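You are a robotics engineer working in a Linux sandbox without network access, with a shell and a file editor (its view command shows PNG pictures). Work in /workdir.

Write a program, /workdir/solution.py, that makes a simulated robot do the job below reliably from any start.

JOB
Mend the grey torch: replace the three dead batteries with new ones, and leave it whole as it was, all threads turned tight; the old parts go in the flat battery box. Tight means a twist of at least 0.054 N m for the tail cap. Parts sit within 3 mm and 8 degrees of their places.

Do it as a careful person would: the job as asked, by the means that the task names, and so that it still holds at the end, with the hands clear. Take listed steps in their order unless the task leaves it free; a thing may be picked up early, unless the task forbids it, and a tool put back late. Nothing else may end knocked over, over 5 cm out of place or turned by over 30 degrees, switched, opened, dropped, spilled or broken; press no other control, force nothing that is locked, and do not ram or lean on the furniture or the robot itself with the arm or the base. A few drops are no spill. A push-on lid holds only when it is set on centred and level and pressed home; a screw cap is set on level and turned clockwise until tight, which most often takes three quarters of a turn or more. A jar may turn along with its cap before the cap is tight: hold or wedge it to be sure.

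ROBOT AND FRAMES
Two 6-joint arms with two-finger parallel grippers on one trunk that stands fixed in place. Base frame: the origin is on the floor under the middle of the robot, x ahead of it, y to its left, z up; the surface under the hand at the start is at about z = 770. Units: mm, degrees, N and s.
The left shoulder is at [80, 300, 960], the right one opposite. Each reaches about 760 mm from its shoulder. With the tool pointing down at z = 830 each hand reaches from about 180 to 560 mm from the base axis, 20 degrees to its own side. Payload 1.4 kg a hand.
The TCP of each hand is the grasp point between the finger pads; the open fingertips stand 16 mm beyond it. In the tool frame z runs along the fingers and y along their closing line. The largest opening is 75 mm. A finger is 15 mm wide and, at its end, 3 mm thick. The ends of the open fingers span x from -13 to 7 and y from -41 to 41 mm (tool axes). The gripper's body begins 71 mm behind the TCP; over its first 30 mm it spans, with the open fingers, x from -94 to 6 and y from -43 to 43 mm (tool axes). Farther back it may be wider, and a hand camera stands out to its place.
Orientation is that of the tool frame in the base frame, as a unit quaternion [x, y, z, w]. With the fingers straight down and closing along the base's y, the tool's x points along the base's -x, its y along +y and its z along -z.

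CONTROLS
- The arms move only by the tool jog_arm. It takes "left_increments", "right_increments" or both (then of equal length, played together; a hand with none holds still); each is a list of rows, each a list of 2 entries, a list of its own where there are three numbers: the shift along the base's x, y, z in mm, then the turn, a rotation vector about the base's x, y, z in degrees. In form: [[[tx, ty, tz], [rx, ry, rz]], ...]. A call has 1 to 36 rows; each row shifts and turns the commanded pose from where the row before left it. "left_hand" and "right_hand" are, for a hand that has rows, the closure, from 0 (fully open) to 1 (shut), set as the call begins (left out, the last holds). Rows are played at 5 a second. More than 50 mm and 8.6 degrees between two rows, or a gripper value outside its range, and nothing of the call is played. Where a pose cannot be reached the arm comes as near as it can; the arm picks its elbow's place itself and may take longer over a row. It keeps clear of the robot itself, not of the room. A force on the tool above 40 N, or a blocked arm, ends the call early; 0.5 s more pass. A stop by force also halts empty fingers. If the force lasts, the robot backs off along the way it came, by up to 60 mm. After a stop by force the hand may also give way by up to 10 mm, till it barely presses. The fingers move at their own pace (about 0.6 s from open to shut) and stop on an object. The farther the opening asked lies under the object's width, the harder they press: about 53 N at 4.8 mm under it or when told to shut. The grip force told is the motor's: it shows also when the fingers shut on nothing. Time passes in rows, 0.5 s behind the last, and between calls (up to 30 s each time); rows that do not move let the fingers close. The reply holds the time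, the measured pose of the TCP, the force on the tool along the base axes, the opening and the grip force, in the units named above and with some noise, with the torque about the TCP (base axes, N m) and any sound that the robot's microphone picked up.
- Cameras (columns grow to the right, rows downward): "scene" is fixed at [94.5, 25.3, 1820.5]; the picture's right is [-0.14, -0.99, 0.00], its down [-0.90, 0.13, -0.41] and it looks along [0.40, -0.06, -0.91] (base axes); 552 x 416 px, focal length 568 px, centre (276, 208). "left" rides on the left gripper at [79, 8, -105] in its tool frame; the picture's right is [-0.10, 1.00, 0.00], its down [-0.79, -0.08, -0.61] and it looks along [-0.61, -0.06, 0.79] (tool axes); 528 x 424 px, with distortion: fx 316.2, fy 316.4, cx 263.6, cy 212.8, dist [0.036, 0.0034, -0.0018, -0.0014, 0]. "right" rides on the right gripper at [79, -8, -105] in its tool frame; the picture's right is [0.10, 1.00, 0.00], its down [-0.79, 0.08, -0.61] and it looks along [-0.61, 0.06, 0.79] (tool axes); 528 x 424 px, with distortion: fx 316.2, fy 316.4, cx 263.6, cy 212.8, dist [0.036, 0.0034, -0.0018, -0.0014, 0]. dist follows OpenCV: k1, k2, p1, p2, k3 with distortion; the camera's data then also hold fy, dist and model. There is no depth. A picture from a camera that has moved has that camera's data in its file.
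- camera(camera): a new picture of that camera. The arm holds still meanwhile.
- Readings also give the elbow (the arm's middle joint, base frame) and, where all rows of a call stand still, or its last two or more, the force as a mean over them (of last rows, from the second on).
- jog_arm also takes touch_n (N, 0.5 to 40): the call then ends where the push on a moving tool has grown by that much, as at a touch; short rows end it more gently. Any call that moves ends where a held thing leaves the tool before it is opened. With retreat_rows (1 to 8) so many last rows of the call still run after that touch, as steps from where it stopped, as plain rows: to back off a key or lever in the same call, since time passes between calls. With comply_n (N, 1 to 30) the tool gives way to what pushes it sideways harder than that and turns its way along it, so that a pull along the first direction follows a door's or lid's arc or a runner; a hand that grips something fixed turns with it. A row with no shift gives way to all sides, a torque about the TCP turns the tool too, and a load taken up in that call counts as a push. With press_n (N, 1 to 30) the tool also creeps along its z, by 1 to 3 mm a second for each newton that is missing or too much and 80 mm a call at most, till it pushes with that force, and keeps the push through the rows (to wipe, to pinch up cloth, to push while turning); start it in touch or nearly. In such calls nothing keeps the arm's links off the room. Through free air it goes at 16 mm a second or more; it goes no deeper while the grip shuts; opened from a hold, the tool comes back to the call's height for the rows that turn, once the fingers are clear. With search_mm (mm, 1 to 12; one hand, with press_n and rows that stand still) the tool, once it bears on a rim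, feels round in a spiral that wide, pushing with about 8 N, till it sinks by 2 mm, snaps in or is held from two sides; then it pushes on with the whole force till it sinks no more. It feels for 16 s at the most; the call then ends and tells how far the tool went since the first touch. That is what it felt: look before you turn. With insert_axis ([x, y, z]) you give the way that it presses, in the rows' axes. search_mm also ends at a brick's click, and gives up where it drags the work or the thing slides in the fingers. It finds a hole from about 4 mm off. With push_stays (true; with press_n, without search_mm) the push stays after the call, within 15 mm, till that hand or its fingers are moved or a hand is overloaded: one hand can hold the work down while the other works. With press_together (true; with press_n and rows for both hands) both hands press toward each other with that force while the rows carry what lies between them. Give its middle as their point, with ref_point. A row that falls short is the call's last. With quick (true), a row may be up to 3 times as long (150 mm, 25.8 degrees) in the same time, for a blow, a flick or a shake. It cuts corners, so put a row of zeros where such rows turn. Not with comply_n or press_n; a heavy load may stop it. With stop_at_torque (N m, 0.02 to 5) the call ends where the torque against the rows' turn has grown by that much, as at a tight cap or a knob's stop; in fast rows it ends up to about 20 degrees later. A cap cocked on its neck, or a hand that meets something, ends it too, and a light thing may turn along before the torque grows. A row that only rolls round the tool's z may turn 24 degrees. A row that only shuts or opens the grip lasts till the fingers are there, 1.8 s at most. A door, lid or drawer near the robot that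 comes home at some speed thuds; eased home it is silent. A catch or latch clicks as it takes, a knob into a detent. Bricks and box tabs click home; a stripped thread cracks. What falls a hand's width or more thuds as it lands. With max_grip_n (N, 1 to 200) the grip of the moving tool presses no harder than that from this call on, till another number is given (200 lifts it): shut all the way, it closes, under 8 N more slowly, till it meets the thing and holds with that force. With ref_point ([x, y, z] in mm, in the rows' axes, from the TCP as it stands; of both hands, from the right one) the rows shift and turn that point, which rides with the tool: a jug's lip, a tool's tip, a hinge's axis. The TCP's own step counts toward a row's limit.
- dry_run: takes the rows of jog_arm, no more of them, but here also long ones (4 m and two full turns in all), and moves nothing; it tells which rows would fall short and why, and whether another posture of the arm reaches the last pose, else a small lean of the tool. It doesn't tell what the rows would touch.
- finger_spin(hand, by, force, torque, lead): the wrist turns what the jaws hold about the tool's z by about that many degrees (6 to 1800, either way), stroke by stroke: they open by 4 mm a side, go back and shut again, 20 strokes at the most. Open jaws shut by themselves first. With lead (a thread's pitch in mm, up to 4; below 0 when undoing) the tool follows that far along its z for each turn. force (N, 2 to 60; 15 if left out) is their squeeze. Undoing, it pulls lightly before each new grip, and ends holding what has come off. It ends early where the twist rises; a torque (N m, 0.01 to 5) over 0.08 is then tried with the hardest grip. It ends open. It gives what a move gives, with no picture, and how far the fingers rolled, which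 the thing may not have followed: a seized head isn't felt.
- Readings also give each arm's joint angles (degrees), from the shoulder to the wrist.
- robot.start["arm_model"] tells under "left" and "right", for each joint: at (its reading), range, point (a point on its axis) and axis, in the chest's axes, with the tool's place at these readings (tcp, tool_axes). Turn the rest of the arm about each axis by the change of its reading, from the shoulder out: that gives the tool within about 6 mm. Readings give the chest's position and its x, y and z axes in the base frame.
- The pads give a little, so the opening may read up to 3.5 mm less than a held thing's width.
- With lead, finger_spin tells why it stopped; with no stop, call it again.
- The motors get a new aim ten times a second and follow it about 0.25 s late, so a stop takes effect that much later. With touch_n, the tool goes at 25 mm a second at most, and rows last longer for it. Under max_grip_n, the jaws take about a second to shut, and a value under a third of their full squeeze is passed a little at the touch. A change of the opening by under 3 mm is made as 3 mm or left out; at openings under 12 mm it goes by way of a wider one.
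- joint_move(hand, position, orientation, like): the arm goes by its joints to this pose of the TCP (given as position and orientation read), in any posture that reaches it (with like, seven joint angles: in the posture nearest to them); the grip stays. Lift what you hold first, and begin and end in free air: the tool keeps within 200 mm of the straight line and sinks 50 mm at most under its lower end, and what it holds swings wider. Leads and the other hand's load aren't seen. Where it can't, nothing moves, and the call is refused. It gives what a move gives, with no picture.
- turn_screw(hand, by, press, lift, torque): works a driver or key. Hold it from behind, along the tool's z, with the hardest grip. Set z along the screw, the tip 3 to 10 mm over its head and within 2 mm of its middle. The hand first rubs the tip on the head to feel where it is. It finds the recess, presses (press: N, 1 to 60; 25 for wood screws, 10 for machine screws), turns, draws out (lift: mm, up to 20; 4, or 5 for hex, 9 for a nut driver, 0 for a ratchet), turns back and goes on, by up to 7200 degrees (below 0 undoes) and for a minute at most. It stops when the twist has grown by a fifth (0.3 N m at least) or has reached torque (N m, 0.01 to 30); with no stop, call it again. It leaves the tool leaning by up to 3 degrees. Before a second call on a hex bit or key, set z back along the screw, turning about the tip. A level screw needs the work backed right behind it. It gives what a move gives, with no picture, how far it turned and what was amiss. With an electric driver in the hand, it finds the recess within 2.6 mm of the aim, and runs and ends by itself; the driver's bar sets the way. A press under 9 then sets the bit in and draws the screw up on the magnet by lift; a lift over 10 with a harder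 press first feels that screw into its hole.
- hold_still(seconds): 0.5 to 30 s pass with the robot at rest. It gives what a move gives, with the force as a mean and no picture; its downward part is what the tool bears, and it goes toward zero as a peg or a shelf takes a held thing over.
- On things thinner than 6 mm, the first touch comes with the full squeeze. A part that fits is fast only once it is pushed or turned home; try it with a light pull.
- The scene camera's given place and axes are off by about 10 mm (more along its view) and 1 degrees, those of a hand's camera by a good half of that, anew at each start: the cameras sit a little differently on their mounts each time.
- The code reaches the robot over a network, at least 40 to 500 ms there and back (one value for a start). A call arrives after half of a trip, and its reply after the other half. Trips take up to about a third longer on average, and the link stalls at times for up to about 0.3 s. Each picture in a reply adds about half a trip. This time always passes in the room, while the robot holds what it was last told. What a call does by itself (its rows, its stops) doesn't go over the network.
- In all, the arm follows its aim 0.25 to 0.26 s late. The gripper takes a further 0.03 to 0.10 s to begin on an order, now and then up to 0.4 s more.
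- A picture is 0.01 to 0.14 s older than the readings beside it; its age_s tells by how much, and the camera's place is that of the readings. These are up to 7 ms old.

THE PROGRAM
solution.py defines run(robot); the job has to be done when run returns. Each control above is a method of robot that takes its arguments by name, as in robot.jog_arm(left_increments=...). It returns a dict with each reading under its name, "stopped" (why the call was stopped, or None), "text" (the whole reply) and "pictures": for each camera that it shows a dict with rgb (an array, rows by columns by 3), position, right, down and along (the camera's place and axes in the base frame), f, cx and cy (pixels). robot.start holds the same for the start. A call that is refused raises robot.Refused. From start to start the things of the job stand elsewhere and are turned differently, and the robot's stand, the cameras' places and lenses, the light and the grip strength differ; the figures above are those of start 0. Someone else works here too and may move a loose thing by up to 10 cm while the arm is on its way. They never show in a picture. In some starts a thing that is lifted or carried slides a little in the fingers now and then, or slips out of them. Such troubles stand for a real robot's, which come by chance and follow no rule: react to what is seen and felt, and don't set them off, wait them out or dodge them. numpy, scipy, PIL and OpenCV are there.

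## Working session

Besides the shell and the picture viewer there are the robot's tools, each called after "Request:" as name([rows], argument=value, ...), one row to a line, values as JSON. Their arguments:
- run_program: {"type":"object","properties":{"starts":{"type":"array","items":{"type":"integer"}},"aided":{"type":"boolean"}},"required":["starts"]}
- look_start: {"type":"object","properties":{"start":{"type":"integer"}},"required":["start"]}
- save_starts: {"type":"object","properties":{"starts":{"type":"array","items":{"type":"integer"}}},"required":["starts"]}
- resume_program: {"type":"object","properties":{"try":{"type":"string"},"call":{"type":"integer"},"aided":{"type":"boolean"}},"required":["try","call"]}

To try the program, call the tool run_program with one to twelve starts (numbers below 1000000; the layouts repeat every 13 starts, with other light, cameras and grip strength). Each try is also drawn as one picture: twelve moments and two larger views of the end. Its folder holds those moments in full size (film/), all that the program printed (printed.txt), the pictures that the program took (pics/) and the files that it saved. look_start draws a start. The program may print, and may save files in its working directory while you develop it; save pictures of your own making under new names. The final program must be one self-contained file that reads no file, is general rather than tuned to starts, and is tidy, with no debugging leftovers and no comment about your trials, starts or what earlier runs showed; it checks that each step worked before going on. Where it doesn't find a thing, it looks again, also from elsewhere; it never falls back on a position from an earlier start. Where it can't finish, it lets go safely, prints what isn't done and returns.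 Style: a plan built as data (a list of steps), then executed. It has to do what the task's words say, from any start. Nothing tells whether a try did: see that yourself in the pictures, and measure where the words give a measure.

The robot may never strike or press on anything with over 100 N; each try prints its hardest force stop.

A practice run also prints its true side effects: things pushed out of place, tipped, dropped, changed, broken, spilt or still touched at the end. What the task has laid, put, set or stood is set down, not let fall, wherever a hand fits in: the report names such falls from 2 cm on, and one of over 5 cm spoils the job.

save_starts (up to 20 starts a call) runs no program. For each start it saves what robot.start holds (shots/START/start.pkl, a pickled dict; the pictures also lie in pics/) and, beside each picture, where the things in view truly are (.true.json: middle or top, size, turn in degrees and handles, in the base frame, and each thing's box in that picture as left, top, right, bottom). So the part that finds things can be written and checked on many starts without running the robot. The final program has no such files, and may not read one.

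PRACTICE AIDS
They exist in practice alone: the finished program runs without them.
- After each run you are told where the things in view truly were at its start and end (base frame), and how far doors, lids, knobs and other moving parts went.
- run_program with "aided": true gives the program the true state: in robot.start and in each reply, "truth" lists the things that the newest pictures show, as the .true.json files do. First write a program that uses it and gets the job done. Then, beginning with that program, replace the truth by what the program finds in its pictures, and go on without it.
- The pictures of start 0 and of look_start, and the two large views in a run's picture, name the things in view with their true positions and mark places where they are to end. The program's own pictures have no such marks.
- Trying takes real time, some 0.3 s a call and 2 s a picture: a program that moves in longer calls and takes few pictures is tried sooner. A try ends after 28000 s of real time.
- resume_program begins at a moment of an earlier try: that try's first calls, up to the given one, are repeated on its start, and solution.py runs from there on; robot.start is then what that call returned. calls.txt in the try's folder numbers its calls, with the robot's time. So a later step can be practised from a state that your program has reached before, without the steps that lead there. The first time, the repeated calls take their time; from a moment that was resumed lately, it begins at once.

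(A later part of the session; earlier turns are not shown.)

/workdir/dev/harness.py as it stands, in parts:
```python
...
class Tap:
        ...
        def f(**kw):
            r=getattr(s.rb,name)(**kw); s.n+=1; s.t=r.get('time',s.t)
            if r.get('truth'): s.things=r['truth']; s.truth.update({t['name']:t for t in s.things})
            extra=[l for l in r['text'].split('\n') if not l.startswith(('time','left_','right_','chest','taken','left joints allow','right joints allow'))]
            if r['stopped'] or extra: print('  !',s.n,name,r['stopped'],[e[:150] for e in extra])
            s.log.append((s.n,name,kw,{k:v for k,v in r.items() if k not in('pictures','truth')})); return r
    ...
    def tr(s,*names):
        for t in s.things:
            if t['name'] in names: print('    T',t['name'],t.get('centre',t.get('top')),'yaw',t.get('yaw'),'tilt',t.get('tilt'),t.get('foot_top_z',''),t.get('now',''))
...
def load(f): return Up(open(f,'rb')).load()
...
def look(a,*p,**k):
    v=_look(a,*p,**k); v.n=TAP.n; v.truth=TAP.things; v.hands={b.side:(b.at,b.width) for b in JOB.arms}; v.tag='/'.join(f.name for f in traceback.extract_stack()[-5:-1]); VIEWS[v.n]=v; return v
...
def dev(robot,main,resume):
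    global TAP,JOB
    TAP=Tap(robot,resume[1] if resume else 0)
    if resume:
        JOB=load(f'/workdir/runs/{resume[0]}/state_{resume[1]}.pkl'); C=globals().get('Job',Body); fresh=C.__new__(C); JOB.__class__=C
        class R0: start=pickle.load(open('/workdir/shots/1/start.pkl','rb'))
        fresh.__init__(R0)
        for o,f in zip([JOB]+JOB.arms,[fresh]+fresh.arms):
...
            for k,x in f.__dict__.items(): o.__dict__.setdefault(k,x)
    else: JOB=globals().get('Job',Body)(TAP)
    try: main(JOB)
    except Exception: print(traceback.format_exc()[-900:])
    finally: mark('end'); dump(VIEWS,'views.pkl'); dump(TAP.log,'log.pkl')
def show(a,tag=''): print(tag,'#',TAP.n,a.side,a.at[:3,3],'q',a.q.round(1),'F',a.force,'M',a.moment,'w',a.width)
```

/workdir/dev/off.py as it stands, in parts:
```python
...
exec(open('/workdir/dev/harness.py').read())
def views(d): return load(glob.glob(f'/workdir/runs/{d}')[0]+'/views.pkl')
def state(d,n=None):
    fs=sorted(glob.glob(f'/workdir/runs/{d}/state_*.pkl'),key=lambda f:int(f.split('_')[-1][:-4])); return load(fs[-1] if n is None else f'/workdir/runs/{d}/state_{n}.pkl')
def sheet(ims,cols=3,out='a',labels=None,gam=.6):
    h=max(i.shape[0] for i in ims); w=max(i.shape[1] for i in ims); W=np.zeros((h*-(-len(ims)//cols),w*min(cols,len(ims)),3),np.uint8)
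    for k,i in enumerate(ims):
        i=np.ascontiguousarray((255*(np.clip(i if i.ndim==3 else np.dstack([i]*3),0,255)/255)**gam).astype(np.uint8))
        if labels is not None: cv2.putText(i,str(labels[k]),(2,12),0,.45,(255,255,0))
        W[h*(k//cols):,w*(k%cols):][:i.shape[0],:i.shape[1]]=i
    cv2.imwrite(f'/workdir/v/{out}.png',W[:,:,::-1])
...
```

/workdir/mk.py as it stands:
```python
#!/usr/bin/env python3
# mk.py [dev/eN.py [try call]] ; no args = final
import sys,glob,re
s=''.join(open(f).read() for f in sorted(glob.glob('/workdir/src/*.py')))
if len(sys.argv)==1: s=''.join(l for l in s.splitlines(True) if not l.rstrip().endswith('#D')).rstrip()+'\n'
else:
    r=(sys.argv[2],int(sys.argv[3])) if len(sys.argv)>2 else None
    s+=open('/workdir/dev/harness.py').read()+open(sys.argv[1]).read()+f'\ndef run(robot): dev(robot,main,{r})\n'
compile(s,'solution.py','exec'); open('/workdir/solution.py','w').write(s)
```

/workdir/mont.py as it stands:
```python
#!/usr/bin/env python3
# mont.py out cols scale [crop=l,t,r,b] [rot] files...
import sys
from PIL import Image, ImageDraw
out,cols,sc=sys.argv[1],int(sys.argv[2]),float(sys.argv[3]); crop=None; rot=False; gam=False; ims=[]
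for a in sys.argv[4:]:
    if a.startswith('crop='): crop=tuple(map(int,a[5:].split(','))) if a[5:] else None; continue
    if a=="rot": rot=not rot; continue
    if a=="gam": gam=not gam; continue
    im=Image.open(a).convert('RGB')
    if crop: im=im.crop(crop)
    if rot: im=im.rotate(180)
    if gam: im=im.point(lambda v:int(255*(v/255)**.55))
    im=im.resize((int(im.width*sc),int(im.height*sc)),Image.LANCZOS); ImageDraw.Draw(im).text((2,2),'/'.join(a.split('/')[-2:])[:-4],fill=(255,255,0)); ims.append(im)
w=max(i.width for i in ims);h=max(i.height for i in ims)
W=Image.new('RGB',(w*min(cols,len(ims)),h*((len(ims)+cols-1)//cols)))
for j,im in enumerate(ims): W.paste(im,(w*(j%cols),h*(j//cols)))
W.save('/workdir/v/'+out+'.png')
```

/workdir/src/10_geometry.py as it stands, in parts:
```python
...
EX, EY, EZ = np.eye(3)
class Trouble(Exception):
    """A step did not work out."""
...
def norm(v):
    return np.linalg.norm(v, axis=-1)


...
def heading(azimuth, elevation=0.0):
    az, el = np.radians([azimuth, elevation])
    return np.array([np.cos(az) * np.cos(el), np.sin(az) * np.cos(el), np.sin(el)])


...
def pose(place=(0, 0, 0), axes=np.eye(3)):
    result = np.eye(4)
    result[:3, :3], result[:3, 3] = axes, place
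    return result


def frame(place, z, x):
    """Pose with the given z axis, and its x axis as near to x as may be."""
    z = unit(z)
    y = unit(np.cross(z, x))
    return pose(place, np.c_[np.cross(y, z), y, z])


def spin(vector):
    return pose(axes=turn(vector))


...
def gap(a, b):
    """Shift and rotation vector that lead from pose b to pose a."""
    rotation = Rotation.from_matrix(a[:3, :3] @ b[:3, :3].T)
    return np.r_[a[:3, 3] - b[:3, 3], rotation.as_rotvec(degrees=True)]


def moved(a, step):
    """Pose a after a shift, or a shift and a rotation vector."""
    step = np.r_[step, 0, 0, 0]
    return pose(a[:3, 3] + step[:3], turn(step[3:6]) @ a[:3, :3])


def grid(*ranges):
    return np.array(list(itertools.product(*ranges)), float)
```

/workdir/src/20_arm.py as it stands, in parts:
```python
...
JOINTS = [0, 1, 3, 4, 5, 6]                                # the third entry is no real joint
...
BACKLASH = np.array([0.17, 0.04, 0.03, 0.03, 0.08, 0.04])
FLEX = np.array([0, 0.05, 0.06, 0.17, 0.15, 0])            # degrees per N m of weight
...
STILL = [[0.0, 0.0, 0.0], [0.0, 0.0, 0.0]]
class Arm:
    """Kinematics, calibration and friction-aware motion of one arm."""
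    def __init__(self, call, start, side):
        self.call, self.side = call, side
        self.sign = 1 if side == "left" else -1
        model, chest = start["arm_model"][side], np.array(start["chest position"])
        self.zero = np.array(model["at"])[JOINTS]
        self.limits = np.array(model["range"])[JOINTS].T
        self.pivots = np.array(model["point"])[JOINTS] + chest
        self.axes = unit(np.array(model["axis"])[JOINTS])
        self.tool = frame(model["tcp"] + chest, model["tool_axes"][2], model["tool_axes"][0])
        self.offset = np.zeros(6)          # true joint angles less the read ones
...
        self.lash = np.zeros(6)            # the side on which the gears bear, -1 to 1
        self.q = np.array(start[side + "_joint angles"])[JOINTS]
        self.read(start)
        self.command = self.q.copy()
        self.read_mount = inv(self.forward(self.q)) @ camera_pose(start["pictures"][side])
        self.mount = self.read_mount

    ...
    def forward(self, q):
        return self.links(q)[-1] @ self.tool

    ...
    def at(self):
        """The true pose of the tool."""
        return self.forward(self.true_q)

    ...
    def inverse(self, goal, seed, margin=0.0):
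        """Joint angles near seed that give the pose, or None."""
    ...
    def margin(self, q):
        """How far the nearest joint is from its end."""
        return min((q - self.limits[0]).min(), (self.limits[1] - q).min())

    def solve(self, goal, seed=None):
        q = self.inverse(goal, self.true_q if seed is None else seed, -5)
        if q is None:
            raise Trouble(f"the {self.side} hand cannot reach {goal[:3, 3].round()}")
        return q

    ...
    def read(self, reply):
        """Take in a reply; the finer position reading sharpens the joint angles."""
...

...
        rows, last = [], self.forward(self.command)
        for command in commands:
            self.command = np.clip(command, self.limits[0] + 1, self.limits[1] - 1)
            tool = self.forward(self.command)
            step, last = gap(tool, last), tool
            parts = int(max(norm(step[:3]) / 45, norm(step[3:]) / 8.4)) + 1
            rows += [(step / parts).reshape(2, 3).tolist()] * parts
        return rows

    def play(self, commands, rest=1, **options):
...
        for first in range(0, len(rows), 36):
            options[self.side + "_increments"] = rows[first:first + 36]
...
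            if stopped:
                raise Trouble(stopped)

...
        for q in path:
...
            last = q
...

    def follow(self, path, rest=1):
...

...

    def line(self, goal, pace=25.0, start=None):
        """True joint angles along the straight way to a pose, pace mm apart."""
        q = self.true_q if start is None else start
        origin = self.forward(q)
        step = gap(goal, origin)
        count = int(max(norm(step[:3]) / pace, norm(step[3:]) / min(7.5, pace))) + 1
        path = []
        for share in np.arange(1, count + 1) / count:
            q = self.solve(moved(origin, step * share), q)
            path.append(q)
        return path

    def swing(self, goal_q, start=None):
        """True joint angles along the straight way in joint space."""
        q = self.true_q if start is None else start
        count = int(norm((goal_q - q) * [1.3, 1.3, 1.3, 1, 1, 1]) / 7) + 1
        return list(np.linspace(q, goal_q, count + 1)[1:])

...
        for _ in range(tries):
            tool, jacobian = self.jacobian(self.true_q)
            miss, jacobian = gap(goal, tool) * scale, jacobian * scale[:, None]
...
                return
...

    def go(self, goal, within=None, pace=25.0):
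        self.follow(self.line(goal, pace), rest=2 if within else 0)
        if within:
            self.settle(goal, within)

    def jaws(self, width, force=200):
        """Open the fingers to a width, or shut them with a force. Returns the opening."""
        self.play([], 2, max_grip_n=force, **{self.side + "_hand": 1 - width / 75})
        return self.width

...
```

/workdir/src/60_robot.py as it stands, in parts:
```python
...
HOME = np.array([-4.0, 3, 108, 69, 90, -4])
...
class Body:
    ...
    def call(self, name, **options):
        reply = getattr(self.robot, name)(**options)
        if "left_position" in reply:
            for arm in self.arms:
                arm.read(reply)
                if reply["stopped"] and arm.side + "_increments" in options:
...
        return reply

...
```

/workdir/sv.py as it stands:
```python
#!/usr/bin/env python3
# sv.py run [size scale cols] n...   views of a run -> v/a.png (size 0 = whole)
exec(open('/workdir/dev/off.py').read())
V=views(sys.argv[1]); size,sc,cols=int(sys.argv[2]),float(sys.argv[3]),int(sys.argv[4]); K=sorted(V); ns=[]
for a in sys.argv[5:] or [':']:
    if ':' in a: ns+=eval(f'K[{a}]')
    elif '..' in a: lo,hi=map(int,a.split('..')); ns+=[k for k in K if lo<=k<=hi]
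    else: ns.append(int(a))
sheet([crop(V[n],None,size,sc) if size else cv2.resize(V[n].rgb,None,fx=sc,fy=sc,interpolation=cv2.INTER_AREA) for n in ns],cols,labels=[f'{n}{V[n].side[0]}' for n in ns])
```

View /workdir/v/a.png

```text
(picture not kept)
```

```bash
cd /workdir && python3 - <<'EOF'
s=open('src/20_arm.py').read()
a=s.index("    def play(self"); b=s.index("    def line(self")
s=s[:a]+'''    def rows(self, commands):
        """The rows that lead through joint commands."""
        rows, last = [], self.forward(self.command)
        for command in commands:
            self.command = np.clip(command, self.limits[0] + 1, self.limits[1] - 1)
            tool = self.forward(self.command)
            step, last = gap(tool, last), tool
            parts = int(max(norm(step[:3]) / 45, norm(step[3:]) / 8.4)) + 1
            rows += [(step / parts).reshape(2, 3).tolist()] * parts
        return rows

    def play(self, commands, rest=1, **options):
        rows = self.rows(commands) + [STILL] * rest
        for first in range(0, len(rows), 36):
            options[self.side + "_increments"] = rows[first:first + 36]
            stopped = self.call("jog_arm", **options)["stopped"]
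            if stopped:
                raise Trouble(stopped)

    def leading(self, path):
        """Commands for a run through true joint angles: each joint is led by its friction."""
        commands, last, lean = [], self.true_q, np.zeros(6)
        shift = self.q - last + self.bias
        for q in path:
            lean = np.clip(lean + 4 * (q - last) / self.band, -1, 1)
            commands.append(q + shift + self.band * lean)
            last = q
        return commands

    def follow(self, path, rest=1):
        self.play(self.leading(path), rest)

    def learn(self, before):
        """Correct the friction band from how the joints have come to rest in free air."""
        lag, motion = self.command - self.q - self.bias, self.q - before
        slid = np.abs(motion) > 0.12
        way = np.sign(np.where(slid, motion, lag))
        surprise = (lag - way * self.band) * (slid | (np.abs(lag) > self.band))
        self.bias = np.clip(self.bias + 0.45 * surprise, -1.5, 1.5)
        self.band = np.clip(self.band + 0.08 * way * surprise, 0.6 * BAND, 1.6 * BAND)

'''+s[b:]
a=s.index("    def settle(self"); b=s.index("    def go(self")
s=s[:a]+'''    def settle(self, goal, within=0.6, tries=14):
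        """Creep up on a pose. Joints land a little at random, so few are moved at a time."""
        slack = max(1.0, within)
        scale = np.repeat([1 / within, 1 / slack], 3)
        for _ in range(tries):
            tool, jacobian = self.jacobian(self.true_q)
            miss, jacobian = gap(goal, tool) * scale, jacobian * scale[:, None]
            if norm(miss[:3]) < 1 and norm(miss[3:]) < 1:
                return
            used = jacobian * SUBSETS[:, None]
            steps = np.linalg.solve(used.transpose(0, 2, 1) @ used + 0.02 / slack ** 2 * np.eye(6),
                                    (miss @ used)[..., None])[..., 0] * SUBSETS
            scatter = 0.12 ** 2 * (used ** 2).sum((1, 2))
            step = steps[(norm(miss - steps @ jacobian.T) ** 2 + scatter).argmin()]
            before = self.q
            self.play([self.q + self.bias + step + np.sign(step) * (self.band - 0.08)])
            self.learn(before)

'''+s[b:]
s=s.replace("""        self.band = np.array([0.35, 1.1, 0.6, 0.8, 1.0, 0.9])   # lead that overcomes friction
        self.lean = np.zeros(6)            # where the command lies in that band, -1 to 1
""","""        self.band = BAND
        self.bias = np.zeros(6)            # the middle of that band
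""").replace("BACKLASH = np","BAND = np.array([0.2, 0.65, 0.8, 0.7, 0.55, 0.5])           # lead that overcomes friction\nSUBSETS = grid(*[(0, 1)] * 6)[1:]\nBACKLASH = np",1)
open('src/20_arm.py','w').write(s)
s=open('src/60_robot.py').read()
s=s.replace("arm.command, arm.lean = arm.q, np.zeros(6)","arm.command = arm.q")
open('src/60_robot.py','w').write(s)
s=open('dev/harness.py').read()
s=s.replace("            for k,x in f.__dict__","            if o.__dict__.pop('lean',None) is not None: o.band=BAND\n            for k,x in f.__dict__")
open('dev/harness.py','w').write(s)
EOF
cat > dev/e11.py <<'EOF'
def main(j):
    rng=np.random.default_rng(0)
    for a in j.arms:
        N=[];E=[];E0=[]
        for k in range(12):
            G=frame(np.array([300,100*a.sign,950])+rng.uniform(-25,25,3),heading(rng.uniform(-40,0)*a.sign,rng.uniform(-70,-40)),-EZ)
            for G in (G,G@pose([0,0,10])):
                n=TAP.n; a.follow(a.line(G),2); E0.append(norm(gap(G,a.at)[:3])); a.settle(G); N.append(TAP.n-n-1); e=norm(gap(G,a.at)[:3]); a.play([],10); E.append([e,norm(gap(G,a.at)[:3])])
        print(N); print(np.round(E0,1)); print(np.round(E,1).T)
        a.follow(a.swing(HOME))
EOF
./mk.py dev/e11.py 014_start1 72
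```

```text
(no output)
```

Request:
resume_program(try="014_start1", call=72, aided=true)

```text
start 1: the program ran to its end; ended at 661 s after 403 calls; force stops 0; side effects: none; picture: runs/016_start1/film.png
truly, at the start (base frame, mm): torch middle [342.0, 147.0, 822.0], turned -41.0 degrees; new white battery middle [408.0, 299.0, 798.0], turned 150.0 degrees; new white battery middle [409.0, 254.0, 798.0], turned 150.0 degrees; new white battery middle [410.0, 209.0, 798.0], turned 150.0 degrees; tail cap middle [342.0, 147.0, 867.0], turned -41.0 degrees; lower case middle [415.0, -355.0, 796.0], turned -90.0 degrees; battery stand middle [427.0, 254.0, 781.0], turned -89.0 degrees; assembly board middle [355.0, -355.0, 779.0], turned -90.0 degrees; dynamo middle [415.0, -220.0, 791.0], turned -90.0 degrees; upper case middle [305.0, -355.0, 792.0], turned -90.0 degrees; middle gear middle [310.0, -220.0, 786.0], turned -90.0 degrees; untested alkaline battery middle [539.0, -317.0, 779.0], turned 157.0 degrees; test battery box middle [542.0, -330.0, 791.0], turned -95.0 degrees; small gear middle [415.0, -155.0, 788.0], turned -90.0 degrees; untested alkaline battery middle [550.0, -295.0, 779.0], turned -3.0 degrees; untested alkaline battery middle [542.0, -356.0, 779.0], turned 17.0 degrees
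truly, at the end (base frame, mm): torch middle [342.0, 147.0, 822.0], turned -41.0 degrees; new white battery middle [408.0, 299.0, 798.0], turned 150.0 degrees; new white battery middle [409.0, 254.0, 798.0], turned 150.0 degrees; new white battery middle [410.0, 209.0, 798.0], turned 150.0 degrees; tail cap middle [342.0, 147.0, 867.0], turned -41.0 degrees; flat battery box top [557.0, -197.0, 773.0], turned -70.0 degrees; upper case middle [305.0, -355.0, 792.0], turned -90.0 degrees; assembly board middle [355.0, -355.0, 779.0], turned -90.0 degrees; grey torch button middle [342.0, 147.0, 875.0], slid to -0.0 (shut 0.0, open 2.0); middle gear middle [310.0, -220.0, 786.0], turned -90.0 degrees; lower case middle [415.0, -355.0, 796.0], turned -90.0 degrees; battery stand middle [427.0, 254.0, 781.0], turned -89.0 degrees; dynamo middle [415.0, -220.0, 791.0], turned -90.0 degrees; drive gear middle [310.0, -155.0, 792.0], turned -90.0 degrees; grey torch zoom head middle [342.0, 147.0, 786.0], slid to 0.0 (shut 0.0, open 14.0); small gear middle [415.0, -155.0, 788.0], turned -90.0 degrees
truly, parts that move: grey torch button slides from 0 (shut) to 2 (open) mm: -0 at the start, -0 to -0 on the way, -0 at the end; grey torch zoom head slides from 0 (shut) to 14 (open) mm: 0 at the start, 0 to 0 on the way, 0 at the end
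[4, 6, 14, 3, 6, 8, 1, 4, 14, 3, 3, 4, 14, 4, 9, 4, 3, 4, 8, 14, 1, 2, 12, 14]
[3.6 1.  2.  1.9 2.3 1.9 1.9 1.1 3.4 2.2 4.1 1.9 4.3 3.2 4.3 2.5 2.6 1.7 1.9 0.9 1.2 3.  3.2 5.6]
[[0.5 0.6 1.6 0.5 0.5 0.4 0.4 0.5 0.7 0.5 0.5 0.6 0.8 0.6 0.6 0.6 0.5 0.6 0.2 0.8 0.5 0.4 0.6 0.7]
 [0.4 0.5 1.9 0.6 0.5 0.5 0.4 0.5 0.7 0.5 0.4 0.3 0.8 0.5 0.6 0.7 0.3 0.6 0.2 0.9 0.5 0.3 0.5 0.8]]
[3, 14, 4, 4, 3, 10, 8, 8, 9, 1, 5, 7, 4, 14, 10, 1, 4, 2, 7, 2, 2, 14, 6, 4]
[3.2 2.7 1.5 2.1 1.2 4.  2.9 1.1 2.5 2.7 3.8 2.8 4.  5.1 4.2 1.6 1.4 1.7 1.7 3.2 3.3 1.5 5.1 2.5]
[[0.5 0.7 0.5 0.6 0.6 0.5 0.5 0.6 0.5 0.1 0.6 0.6 0.5 0.5 0.6 0.2 0.2 0.5 0.4 0.4 0.3 0.6 0.6 0.4]
 [0.5 0.7 0.4 0.5 0.6 0.5 0.7 0.6 0.6 0.1 0.6 0.7 0.5 0.7 0.4 0.2 0.2 0.4 0.3 0.3 0.1 0.6 0.5 0.2]]
== mark 475 t=661 end
```

```bash
cd /workdir && ls runs/008_start1/film runs/013_start8/film | tr '\n' ' '; python3 -c "
from PIL import Image; import glob
for f in sorted(glob.glob('runs/008_start1/film/*'))[-3:]: print(f,Image.open(f).size)"; ./mont.py a 2 1 gam $(ls runs/008_start1/film/*.* | tail -2) $(ls runs/011_start1/film/*.* | tail -2)
```

```text
runs/008_start1/film: 00_55s.png 01_55s.png 02_55s.png 03_61s.png 04_61s.png 05_152s.png 06_152s.png 07_225s.png 08_225s.png 09_301s.png 10_301s.png 11_302s.png  runs/013_start8/film: 00_0s.png 01_0s.png 02_7s.png 03_7s.png 04_7s.png 05_7s.png 06_13s.png 07_13s.png 08_13s.png 09_13s.png 10_13s.png 11_13s.png runs/008_start1/film/09_301s.png (640, 400)
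runs/008_start1/film/10_301s.png (640, 400)
runs/008_start1/film/11_302s.png (640, 400)
```

View /workdir/v/a.png

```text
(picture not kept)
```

```bash
cd /workdir && cat > dev/t6.py <<'EOF'
exec(open('/workdir/dev/off.py').read())
st=pickle.load(open('shots/1/start.pkl','rb')); a=Arm(None,st,'left')
def ik(G):
    S=[a.inverse(G,np.array([35,20,100,p,y,r],float),0) for p,y in((40,90),(0,40),(-40,60)) for r in(-80,0,80)]; S=[s for s in S if s is not None]
    return max(S,key=a.margin).round().astype(int).tolist() if S else None
if __name__=='__main__':
  for P in ([300,0,860],[340,0,890]):
    print(P,'axis EX')
    for el in (-90,-70,-45,-20,0,15): print(el,[ik(frame(P,heading(-90,el),-EX)@spin([0,0,r])) for r in (0,90,-90)])
  print('axis EZ')
  for az in (-30,-45,-70,-90,-105): print(az,[ik(frame([330,0,900],heading(az,0),-EZ)@spin([0,0,r])) for r in (0,90,-90,180)])
EOF
python3 dev/t6.py
```

```text
[300, 0, 860] axis EX
-90 [[47, 35, 86, 59, 90, 47], [55, 37, 84, 60, 90, -35], None]
-70 [[41, 25, 105, 37, 75, 42], [50, 23, 105, 37, 77, -38], None]
-45 [[33, 20, 124, 7, 54, 42], [42, 12, 127, 7, 58, -38], None]
-20 [[27, 29, 138, -39, 33, 56], [34, 16, 146, -39, 38, -27], None]
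0 [None, None, None]
15 [None, None, None]
[340, 0, 890] axis EX
-90 [[43, 40, 70, 69, 90, 43], [51, 41, 69, 70, 90, -39], None]
-70 [[37, 29, 92, 47, 74, 39], [45, 26, 92, 47, 76, -43], None]
-45 [[29, 23, 112, 19, 52, 39], [37, 15, 115, 18, 56, -43], None]
-20 [[24, 28, 128, -23, 31, 52], [30, 15, 135, -24, 35, -31], None]
0 [None, None, None]
15 [None, None, None]
axis EZ
-30 [None, None, None, None]
-45 [None, None, None, None]
-70 [None, None, None, None]
-90 [[26, 31, 146, -87, 26, 0], None, None, None]
-105 [[24, 35, 136, -81, 9, 0], None, [23, 49, 123, -82, 8, 90], None]
```

```bash
cd /workdir && cat >> dev/harness.py <<'EOF'
def ik(a,G):
    S=[a.inverse(G,np.array([35,20,100,p,y,r],float),0) for p,y in((40,90),(0,40),(-40,60)) for r in(-80,0,80)]; return max([s for s in S if s is not None],key=a.margin)
def back(G,d): return G@pose([0,0,-d])
EOF
cat > dev/e12.py <<'EOF'
def main(j):
    TAP.n=192; L,R=j.arms
    for a in j.arms: a.read(TAP.start); a.command=a.q
    R.go(moved(R.at,[0,0,30])); R.go(frame([440,20,792],-EZ,heading(200)),1.5); R.jaws(40); R.go(moved(R.at,[-30,0,60])); R.follow(R.swing(ik(R,frame([280,-150,940],-EZ,-EX))))
    G=frame([303,-1,791],-EZ,heading(116)); L.jaws(75); L.follow(L.swing(ik(L,back(G,110)))); L.go(back(G,40),1); L.look(); TAP.tr('battery carrier','dead battery')
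    L.go(G,.6); L.look(); print(L.jaws(0,25)); L.look(); L.go(back(G,100)); L.look()
    A=frame([300,30,860],heading(-50,-40),EZ); L.follow(L.swing(ik(L,A)),3); L.settle(A); L.look(); TAP.tr('battery carrier','dead battery'); show(L)
    C=L.at@pose([0,0,9]); B=frame(C[:3,3],-C[:3,0],heading(220)); R.follow(R.swing(ik(R,back(B,150))),3); R.look(); R.jaws(14); R.go(back(B,45),.6); R.look(); L.look(); show(R)
EOF
./mk.py dev/e12.py 014_start1 72
```

```text
(no output)
```

Request:
resume_program(try="011_start1", call=192, aided=true)

```text
start 1: the program ran to its end; ended at 261 s after 1 calls; force stops 0; side effects: torch/cap on the floor; torch is still touched; torch head is still touched; picture: runs/017_start1/film.png
truly, at the start (base frame, mm): torch middle [342.0, 147.0, 822.0], turned -41.0 degrees; new white battery middle [408.0, 299.0, 798.0], turned 150.0 degrees; new white battery middle [409.0, 254.0, 798.0], turned 150.0 degrees; new white battery middle [410.0, 209.0, 798.0], turned 150.0 degrees; tail cap middle [342.0, 147.0, 867.0], turned -41.0 degrees; lower case middle [415.0, -355.0, 796.0], turned -90.0 degrees; battery stand middle [427.0, 254.0, 781.0], turned -89.0 degrees; assembly board middle [355.0, -355.0, 779.0], turned -90.0 degrees; dynamo middle [415.0, -220.0, 791.0], turned -90.0 degrees; upper case middle [305.0, -355.0, 792.0], turned -90.0 degrees; middle gear middle [310.0, -220.0, 786.0], turned -90.0 degrees; untested alkaline battery middle [539.0, -317.0, 779.0], turned 157.0 degrees; test battery box middle [542.0, -330.0, 791.0], turned -95.0 degrees; small gear middle [415.0, -155.0, 788.0], turned -90.0 degrees; untested alkaline battery middle [550.0, -295.0, 779.0], turned -3.0 degrees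; untested alkaline battery middle [542.0, -356.0, 779.0], turned 17.0 degrees
truly, at the end (base frame, mm): battery carrier middle [299.0, -3.0, 782.0], turned -66.0 degrees; torch middle [335.0, 10.0, 880.0], turned -51.0 degrees; new white battery middle [408.0, 299.0, 798.0], turned 150.0 degrees; new white battery middle [409.0, 254.0, 798.0], turned 150.0 degrees; new white battery middle [410.0, 209.0, 798.0], turned 150.0 degrees; dead battery middle [302.0, -6.0, 787.0], turned 23.0 degrees; dead battery middle [294.0, 2.0, 782.0], turned -157.0 degrees; grey torch zoom head middle [369.0, 22.0, 872.0], slid to 0.3 (shut 0.0, open 14.0); grey torch carrier first contact spring middle [281.0, -16.0, 788.0], slid to 1.1 (shut 0.0, open 3.0); storage cell middle [325.0, -103.0, 789.0], turned -90.0 degrees; storage cell middle [405.0, -103.0, 789.0], turned -90.0 degrees; drive gear middle [310.0, -155.0, 792.0], turned -90.0 degrees; small gear middle [415.0, -155.0, 788.0], turned -90.0 degrees; battery stand middle [427.0, 254.0, 781.0], turned -89.0 degrees; middle gear middle [310.0, -220.0, 786.0], turned -90.0 degrees; torch leaflet middle [608.0, 134.0, 903.0], turned -94.0 degrees
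truly, parts that move: grey torch zoom head slides from 0 (shut) to 14 (open) mm: 0 at the start, 0 to 0.3 on the way, 0.3 at the end; grey torch carrier first contact spring slides from 0 (shut) to 3 (open) mm: 1.1 at the start, 1.1 to 1.1 on the way, 1.1 at the end
Traceback (most recent call last):
  File "solution.py", line 630, in dev
    try: main(JOB)
         ~~~~^^^^^
  File "solution.py", line 640, in main
    R.go(moved(R.at,[0,0,30])); R.go(frame([440,20,792],-EZ,heading(200)),1.5); R.jaws(40); R.go(moved(R.at,[-30,0,60])); R.follow(R.swing(ik(R,frame([280,-150,940],-EZ,-EX))))
                                ~~~~^^^^^^^^^^^^^^^^^^^^^^^^^^^^^^^^^^^^^^^^^^
  File "solution.py", line 290, in go
    self.follow(self.line(goal, pace), rest=2 if within else 0)
                ~~~~~~~~~^^^^^^^^^^^^
  File "solution.py", line 261, in line
    q = self.solve(moved(origin, step * share), q)
  File "solution.py", line 195, in solve
    raise Trouble(f"the {self.side} hand cannot reach {goal[:3, 3].round()}")
<run_path>.Trouble: the right hand cannot reach [440.  20. 792.]

== mark 193 t=261 end
```

```bash
cd /workdir && ./sv.py '017*' 0 .9 4
```

```text
Traceback (most recent call last):
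  File "/workdir/./sv.py", line 9, in <module>
    sheet([crop(V[n],None,size,sc) if size else cv2.resize(V[n].rgb,None,fx=sc,fy=sc,interpolation=cv2.INTER_AREA) for n in ns],cols,labels=[f'{n}{V[n].side[0]}' for n in ns])
    ~~~~~^^^^^^^^^^^^^^^^^^^^^^^^^^^^^^^^^^^^^^^^^^^^^^^^^^^^^^^^^^^^^^^^^^^^^^^^^^^^^^^^^^^^^^^^^^^^^^^^^^^^^^^^^^^^^^^^^^^^^^^^^^^^^^^^^^^^^^^^^^^^^^^^^^^^^^^^^^^^^^^^^^^^^^
  File "<string>", line 17, in sheet
ValueError: max() iterable argument is empty
```

View /workdir/v/a.png

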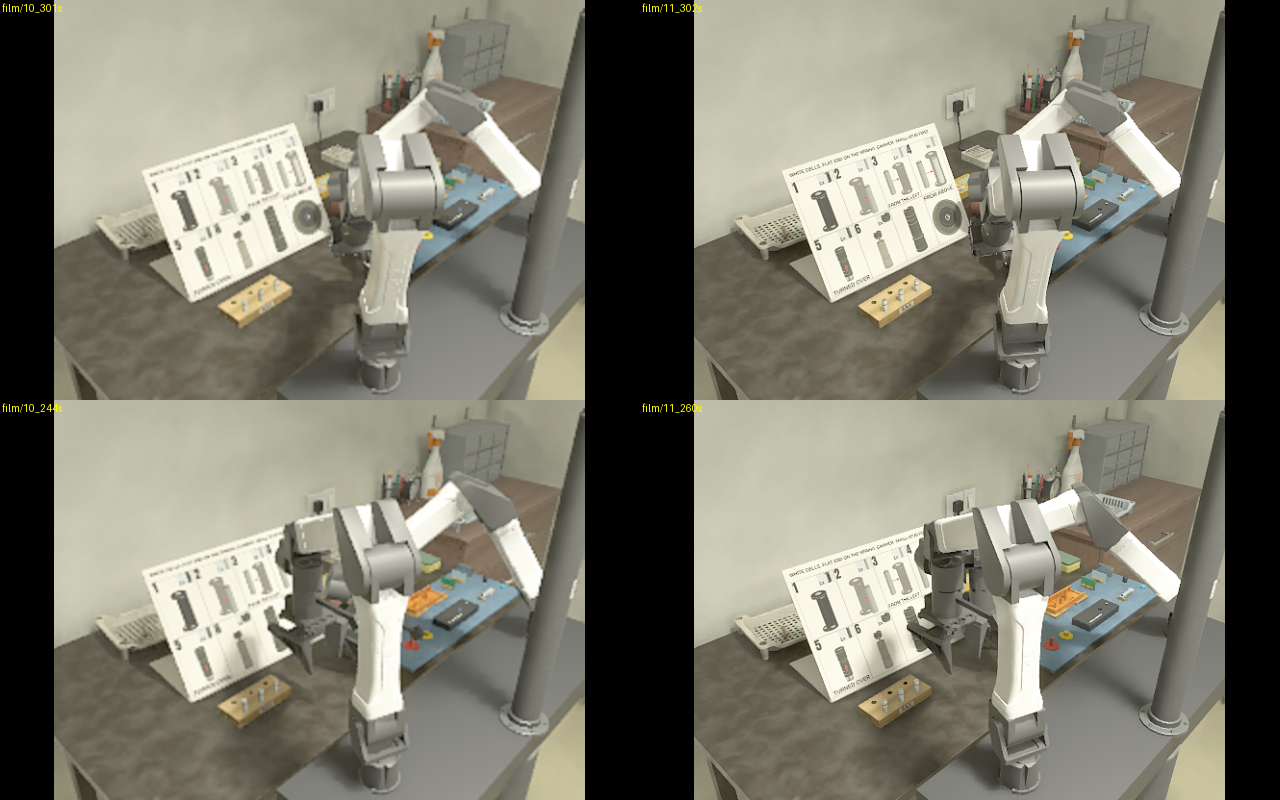

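```bash
cd /workdir && sed -i 's/\[440,20,792\]/[415,-25,792]/; s/G=frame(\[303,-1,791\],-EZ,heading(116))/j.call("camera",camera="scene"); R.look(); t=TAP.truth["battery carrier"]; G=frame(t["centre"]+9*EZ,-EZ,heading(t["yaw"]+180))/' dev/e12.py && ./mk.py dev/e12.py 014_start1 72
python3 - <<'EOF'
s=open('dev/off.py').read()
s=s.replace("def views(d): return load(glob.glob(f'/workdir/runs/{d}')[0]+'/views.pkl')","def rdir(d): return sorted(glob.glob('/workdir/runs/'+('*' if d=='last' else d+'*' if len(d)==3 else d)))[-1]\ndef views(d): return load(rdir(d)+'/views.pkl')").replace("def state(d,n=None):\n","def state(d,n=None):\n    d=rdir(d).split('/')[-1]\n")
open('dev/off.py','w').write(s)
s=open('sv.py').read().replace("V=views(","sheet([np.zeros((8,8,3))]); V=views(")
open('sv.py','w').write(s)
EOF
```

```text
(no output)
```

Request:
resume_program(try="011_start1", call=192, aided=true)

```text
start 1: the program ran to its end; ended at 317 s after 50 calls; force stops 0; side effects: torch/cap on the floor; picture: runs/018_start1/film.png
truly, at the start (base frame, mm): torch middle [342.0, 147.0, 822.0], turned -41.0 degrees; new white battery middle [408.0, 299.0, 798.0], turned 150.0 degrees; new white battery middle [409.0, 254.0, 798.0], turned 150.0 degrees; new white battery middle [410.0, 209.0, 798.0], turned 150.0 degrees; tail cap middle [342.0, 147.0, 867.0], turned -41.0 degrees; lower case middle [415.0, -355.0, 796.0], turned -90.0 degrees; battery stand middle [427.0, 254.0, 781.0], turned -89.0 degrees; assembly board middle [355.0, -355.0, 779.0], turned -90.0 degrees; dynamo middle [415.0, -220.0, 791.0], turned -90.0 degrees; upper case middle [305.0, -355.0, 792.0], turned -90.0 degrees; middle gear middle [310.0, -220.0, 786.0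], turned -90.0 degrees; untested alkaline battery middle [539.0, -317.0, 779.0], turned 157.0 degrees; test battery box middle [542.0, -330.0, 791.0], turned -95.0 degrees; small gear middle [415.0, -155.0, 788.0], turned -90.0 degrees; untested alkaline battery middle [550.0, -295.0, 779.0], turned -3.0 degrees; untested alkaline battery middle [542.0, -356.0, 779.0], turned 17.0 degrees
truly, at the end (base frame, mm): battery carrier middle [300.0, -3.0, 782.0], turned -67.0 degrees; torch middle [428.0, -27.0, 786.0], turned -69.0 degrees; new white battery middle [408.0, 299.0, 798.0], turned 150.0 degrees; new white battery middle [409.0, 254.0, 798.0], turned 150.0 degrees; new white battery middle [410.0, 209.0, 798.0], turned 150.0 degrees; dead battery middle [303.0, -6.0, 787.0], turned 23.0 degrees; dead battery middle [296.0, 2.0, 782.0], turned -157.0 degrees; grey torch carrier second contact spring middle [317.0, 12.0, 782.0], slid to 1.1 (shut 0.0, open 3.0); grey torch carrier first contact spring middle [282.0, -16.0, 788.0], slid to 1.1 (shut 0.0, open 3.0); drive gear middle [310.0, -155.0, 792.0], turned -90.0 degrees; storage cell middle [325.0, -103.0, 789.0], turned -90.0 degrees; middle gear middle [310.0, -220.0, 786.0], turned -90.0 degrees; grey torch zoom head middle [462.0, -14.0, 786.0], slid to 0.3 (shut 0.0, open 14.0); storage cell middle [405.0, -103.0, 789.0], turned -90.0 degrees; small gear middle [415.0, -155.0, 788.0], turned -90.0 degrees; dynamo middle [415.0, -220.0, 791.0], turned -90.0 degrees
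truly, parts that move: grey torch zoom head slides from 0 (shut) to 14 (open) mm: 0.2 at the start, 0.2 to 0.3 on the way, 0.3 at the end; grey torch carrier second contact spring slides from 0 (shut) to 3 (open) mm: 1.1 at the start, 1.1 to 1.2 on the way, 1.1 at the end; grey torch carrier first contact spring slides from 0 (shut) to 3 (open) mm: 1.1 at the start, 1.1 to 1.2 on the way, 1.1 at the end
  ! 206 jog_arm None ['left hand out of reach, approached as far as the arm can: row 11 (row 11: the arm would meet the other arm; short by 8.0 mm and 2.0 degrees)']
    T battery carrier [299.0, -3.0, 782.0] yaw -66.0 tilt 90 [765.0, 798.0] 
    T dead battery [302.0, -6.0, 787.0] yaw 23.0 tilt 34 [780.0, 794.0] 
    T dead battery [294.0, 2.0, 782.0] yaw -157.0 tilt 86 [777.0, 788.0] 
0.0
  ! 241 jog_arm None ['left hand out of reach, approached as far as the arm can: row 5 (row 5: the arm would meet the other arm; short by 13.0 mm and 1.0 degrees)']
Traceback (most recent call last):
  File "solution.py", line 630, in dev
    try: main(JOB)
         ~~~~^^^^^
  File "solution.py", line 643, in main
    A=frame([300,30,860],heading(-50,-40),EZ); L.follow(L.swing(ik(L,A)),3); L.settle(A); L.look(); TAP.tr('battery carrier','dead battery'); show(L)
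                                                                ~~^^^^^
  File "solution.py", line 635, in ik
    S=[a.inverse(G,np.array([35,20,100,p,y,r],float),0) for p,y in((40,90),(0,40),(-40,60)) for r in(-80,0,80)]; return max([s for s in S if s is not None],key=a.margin)
                                                                                                                        ~~~^^^^^^^^^^^^^^^^^^^^^^^^^^^^^^^^^^^^^^^^^^^^^^
ValueError: max() iterable argument is empty

== mark 242 t=317 end
```

```bash
cd /workdir && ./sv.py last 0 .9 4
```

```text
(no output)
```

View /workdir/v/a.png

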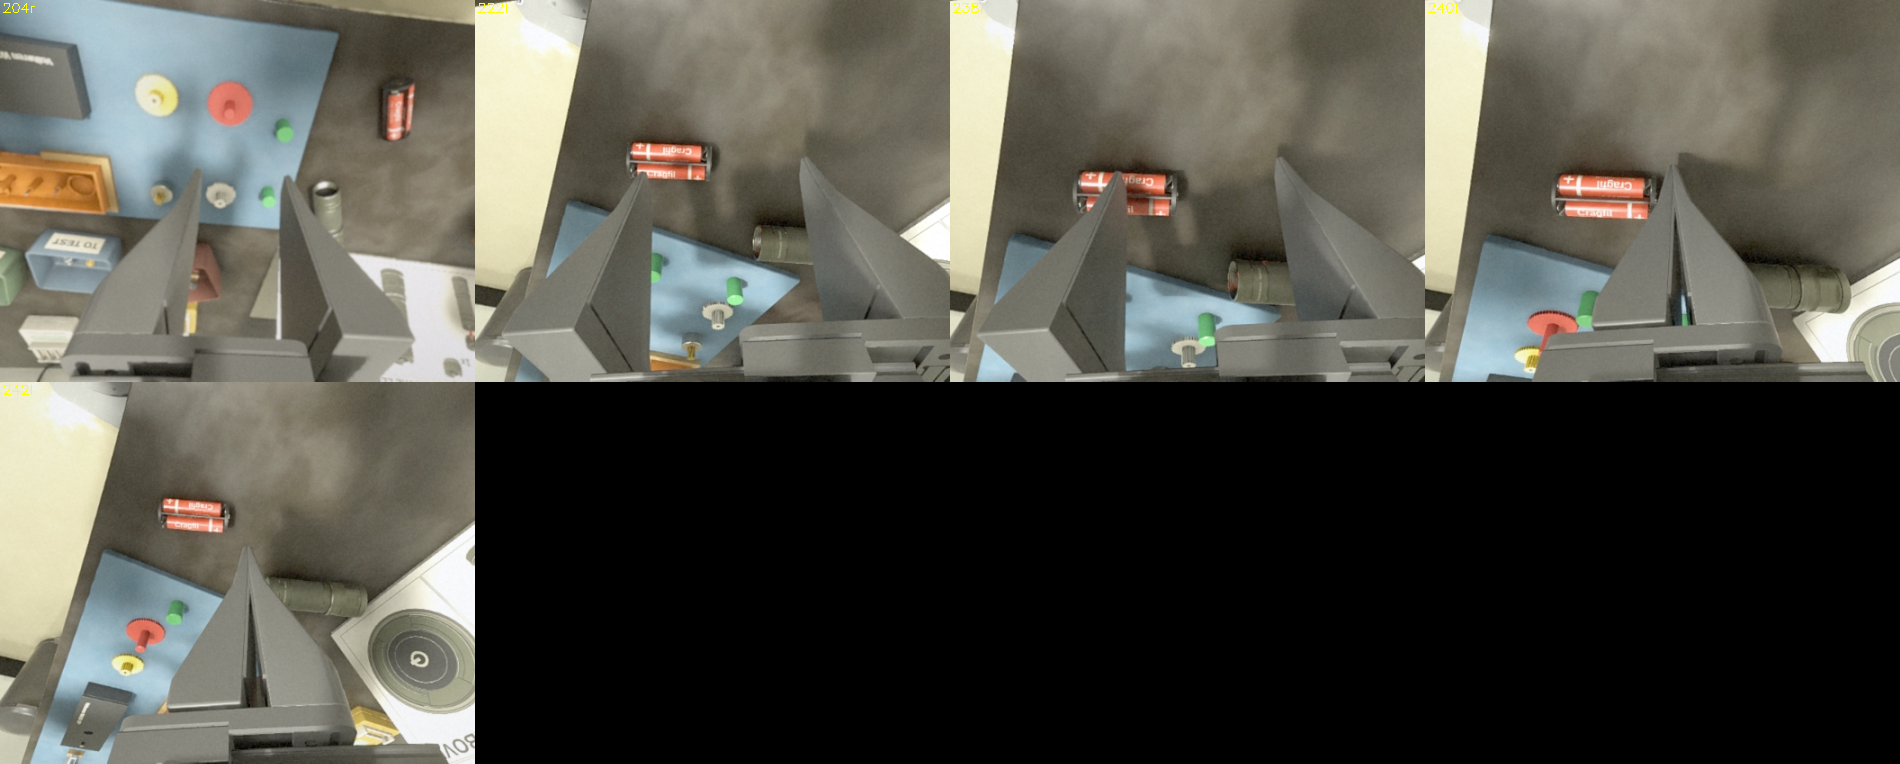

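```bash
cd /workdir
python3 - <<'EOF'
s=open('src/60_robot.py').read()
s=s.replace('''                if reply["stopped"] and arm.side + "_increments" in options:
                    arm.command = arm.q
''','')
open('src/60_robot.py','w').write(s)
s=open('src/20_arm.py').read()
s=s.replace('''            stopped = self.call("jog_arm", **options)["stopped"]
            if stopped:
                raise Trouble(stopped)
''','''            reply = self.call("jog_arm", **options)
            if reply["stopped"] or "out of reach" in reply["text"]:
                self.command = self.q
                raise Trouble(reply["stopped"] or f"the {self.side} hand fell short")
''')
open('src/20_arm.py','w').write(s)
EOF
cat > dev/t7.py <<'EOF'
__name__='x'; exec(open('/workdir/dev/t6.py').read())
R=[]
for x,y,z,az,el in grid([260,310],[0,60],[860,900],[105,120,135],[30,40,50]):
    Q=[ik(frame([x,y,z],heading(-az,-el),s*EZ)) for s in(1,-1)]+[ik(back(frame([x,-y,z],heading(az-180,el-60),EZ)@spin([0,0,r]),d)) for r in(90,-90) for d in (20,60)]
    if None not in Q: R.append((min(a.margin(np.array(q)) for q in Q),x,y,z,az,el,Q))
for r in sorted(R)[::-1][:8]: print(np.array(r[:6]),r[6][:3],r[6][4])
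for r in sorted([r for r in R if r[3]==860])[::-1][:3]: print(np.array(r[:6]),r[6][:3],r[6][4])
EOF
python3 dev/t7.py
```

```text
[ 18. 260.  60. 900. 120.  30.] [[19, 28, 121, 50, 32, 68], [27, 13, 120, 52, 30, -95], [52, 2, 152, -34, 83, 86]] [72, 2, 152, -33, 100, -84]
[ 17. 260.  60. 900. 105.  30.] [[18, 15, 139, 20, 30, 96], [28, 0, 135, 23, 32, -65], [44, 6, 146, -28, 63, 73]] [62, 0, 154, -33, 79, -97]
[ 15. 310.  60. 900. 120.  30.] [[16, 37, 106, 60, 33, 64], [23, 24, 106, 62, 31, -103], [44, 8, 144, -32, 76, 82]] [62, 6, 147, -33, 91, -89]
[ 15. 310.  60. 860. 120.  30.] [[16, 43, 107, 53, 33, 64], [23, 28, 110, 54, 31, -103], [44, 18, 147, -43, 76, 82]] [62, 16, 150, -46, 91, -89]
[ 14. 310.  60. 900. 105.  40.] [[17, 19, 124, 34, 40, 93], [28, 10, 119, 36, 42, -71], [36, 19, 143, -47, 54, 75]] [51, 13, 155, -56, 68, -99]
[ 14. 310.  60. 900. 105.  30.] [[15, 24, 126, 30, 30, 90], [23, 11, 123, 32, 31, -73], [38, 13, 136, -23, 58, 69]] [52, 5, 148, -31, 71, -102]
[ 14. 310.  60. 860. 105.  30.] [[15, 31, 127, 21, 30, 90], [23, 16, 127, 22, 31, -73], [38, 21, 139, -34, 58, 69]] [52, 15, 150, -43, 71, -102]
[ 14. 260.  60. 860. 120.  30.] [[19, 35, 122, 42, 32, 68], [27, 18, 124, 43, 30, -95], [52, 13, 155, -48, 83, 86]] [72, 13, 154, -47, 100, -84]
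[ 15. 310.  60. 860. 120.  30.] [[16, 43, 107, 53, 33, 64], [23, 28, 110, 54, 31, -103], [44, 18, 147, -43, 76, 82]] [62, 16, 150, -46, 91, -89]
[ 14. 310.  60. 860. 105.  30.] [[15, 31, 127, 21, 30, 90], [23, 16, 127, 22, 31, -73], [38, 21, 139, -34, 58, 69]] [52, 15, 150, -43, 71, -102]
[ 14. 260.  60. 860. 120.  30.] [[19, 35, 122, 42, 32, 68], [27, 18, 124, 43, 30, -95], [52, 13, 155, -48, 83, 86]] [72, 13, 154, -47, 100, -84]
```

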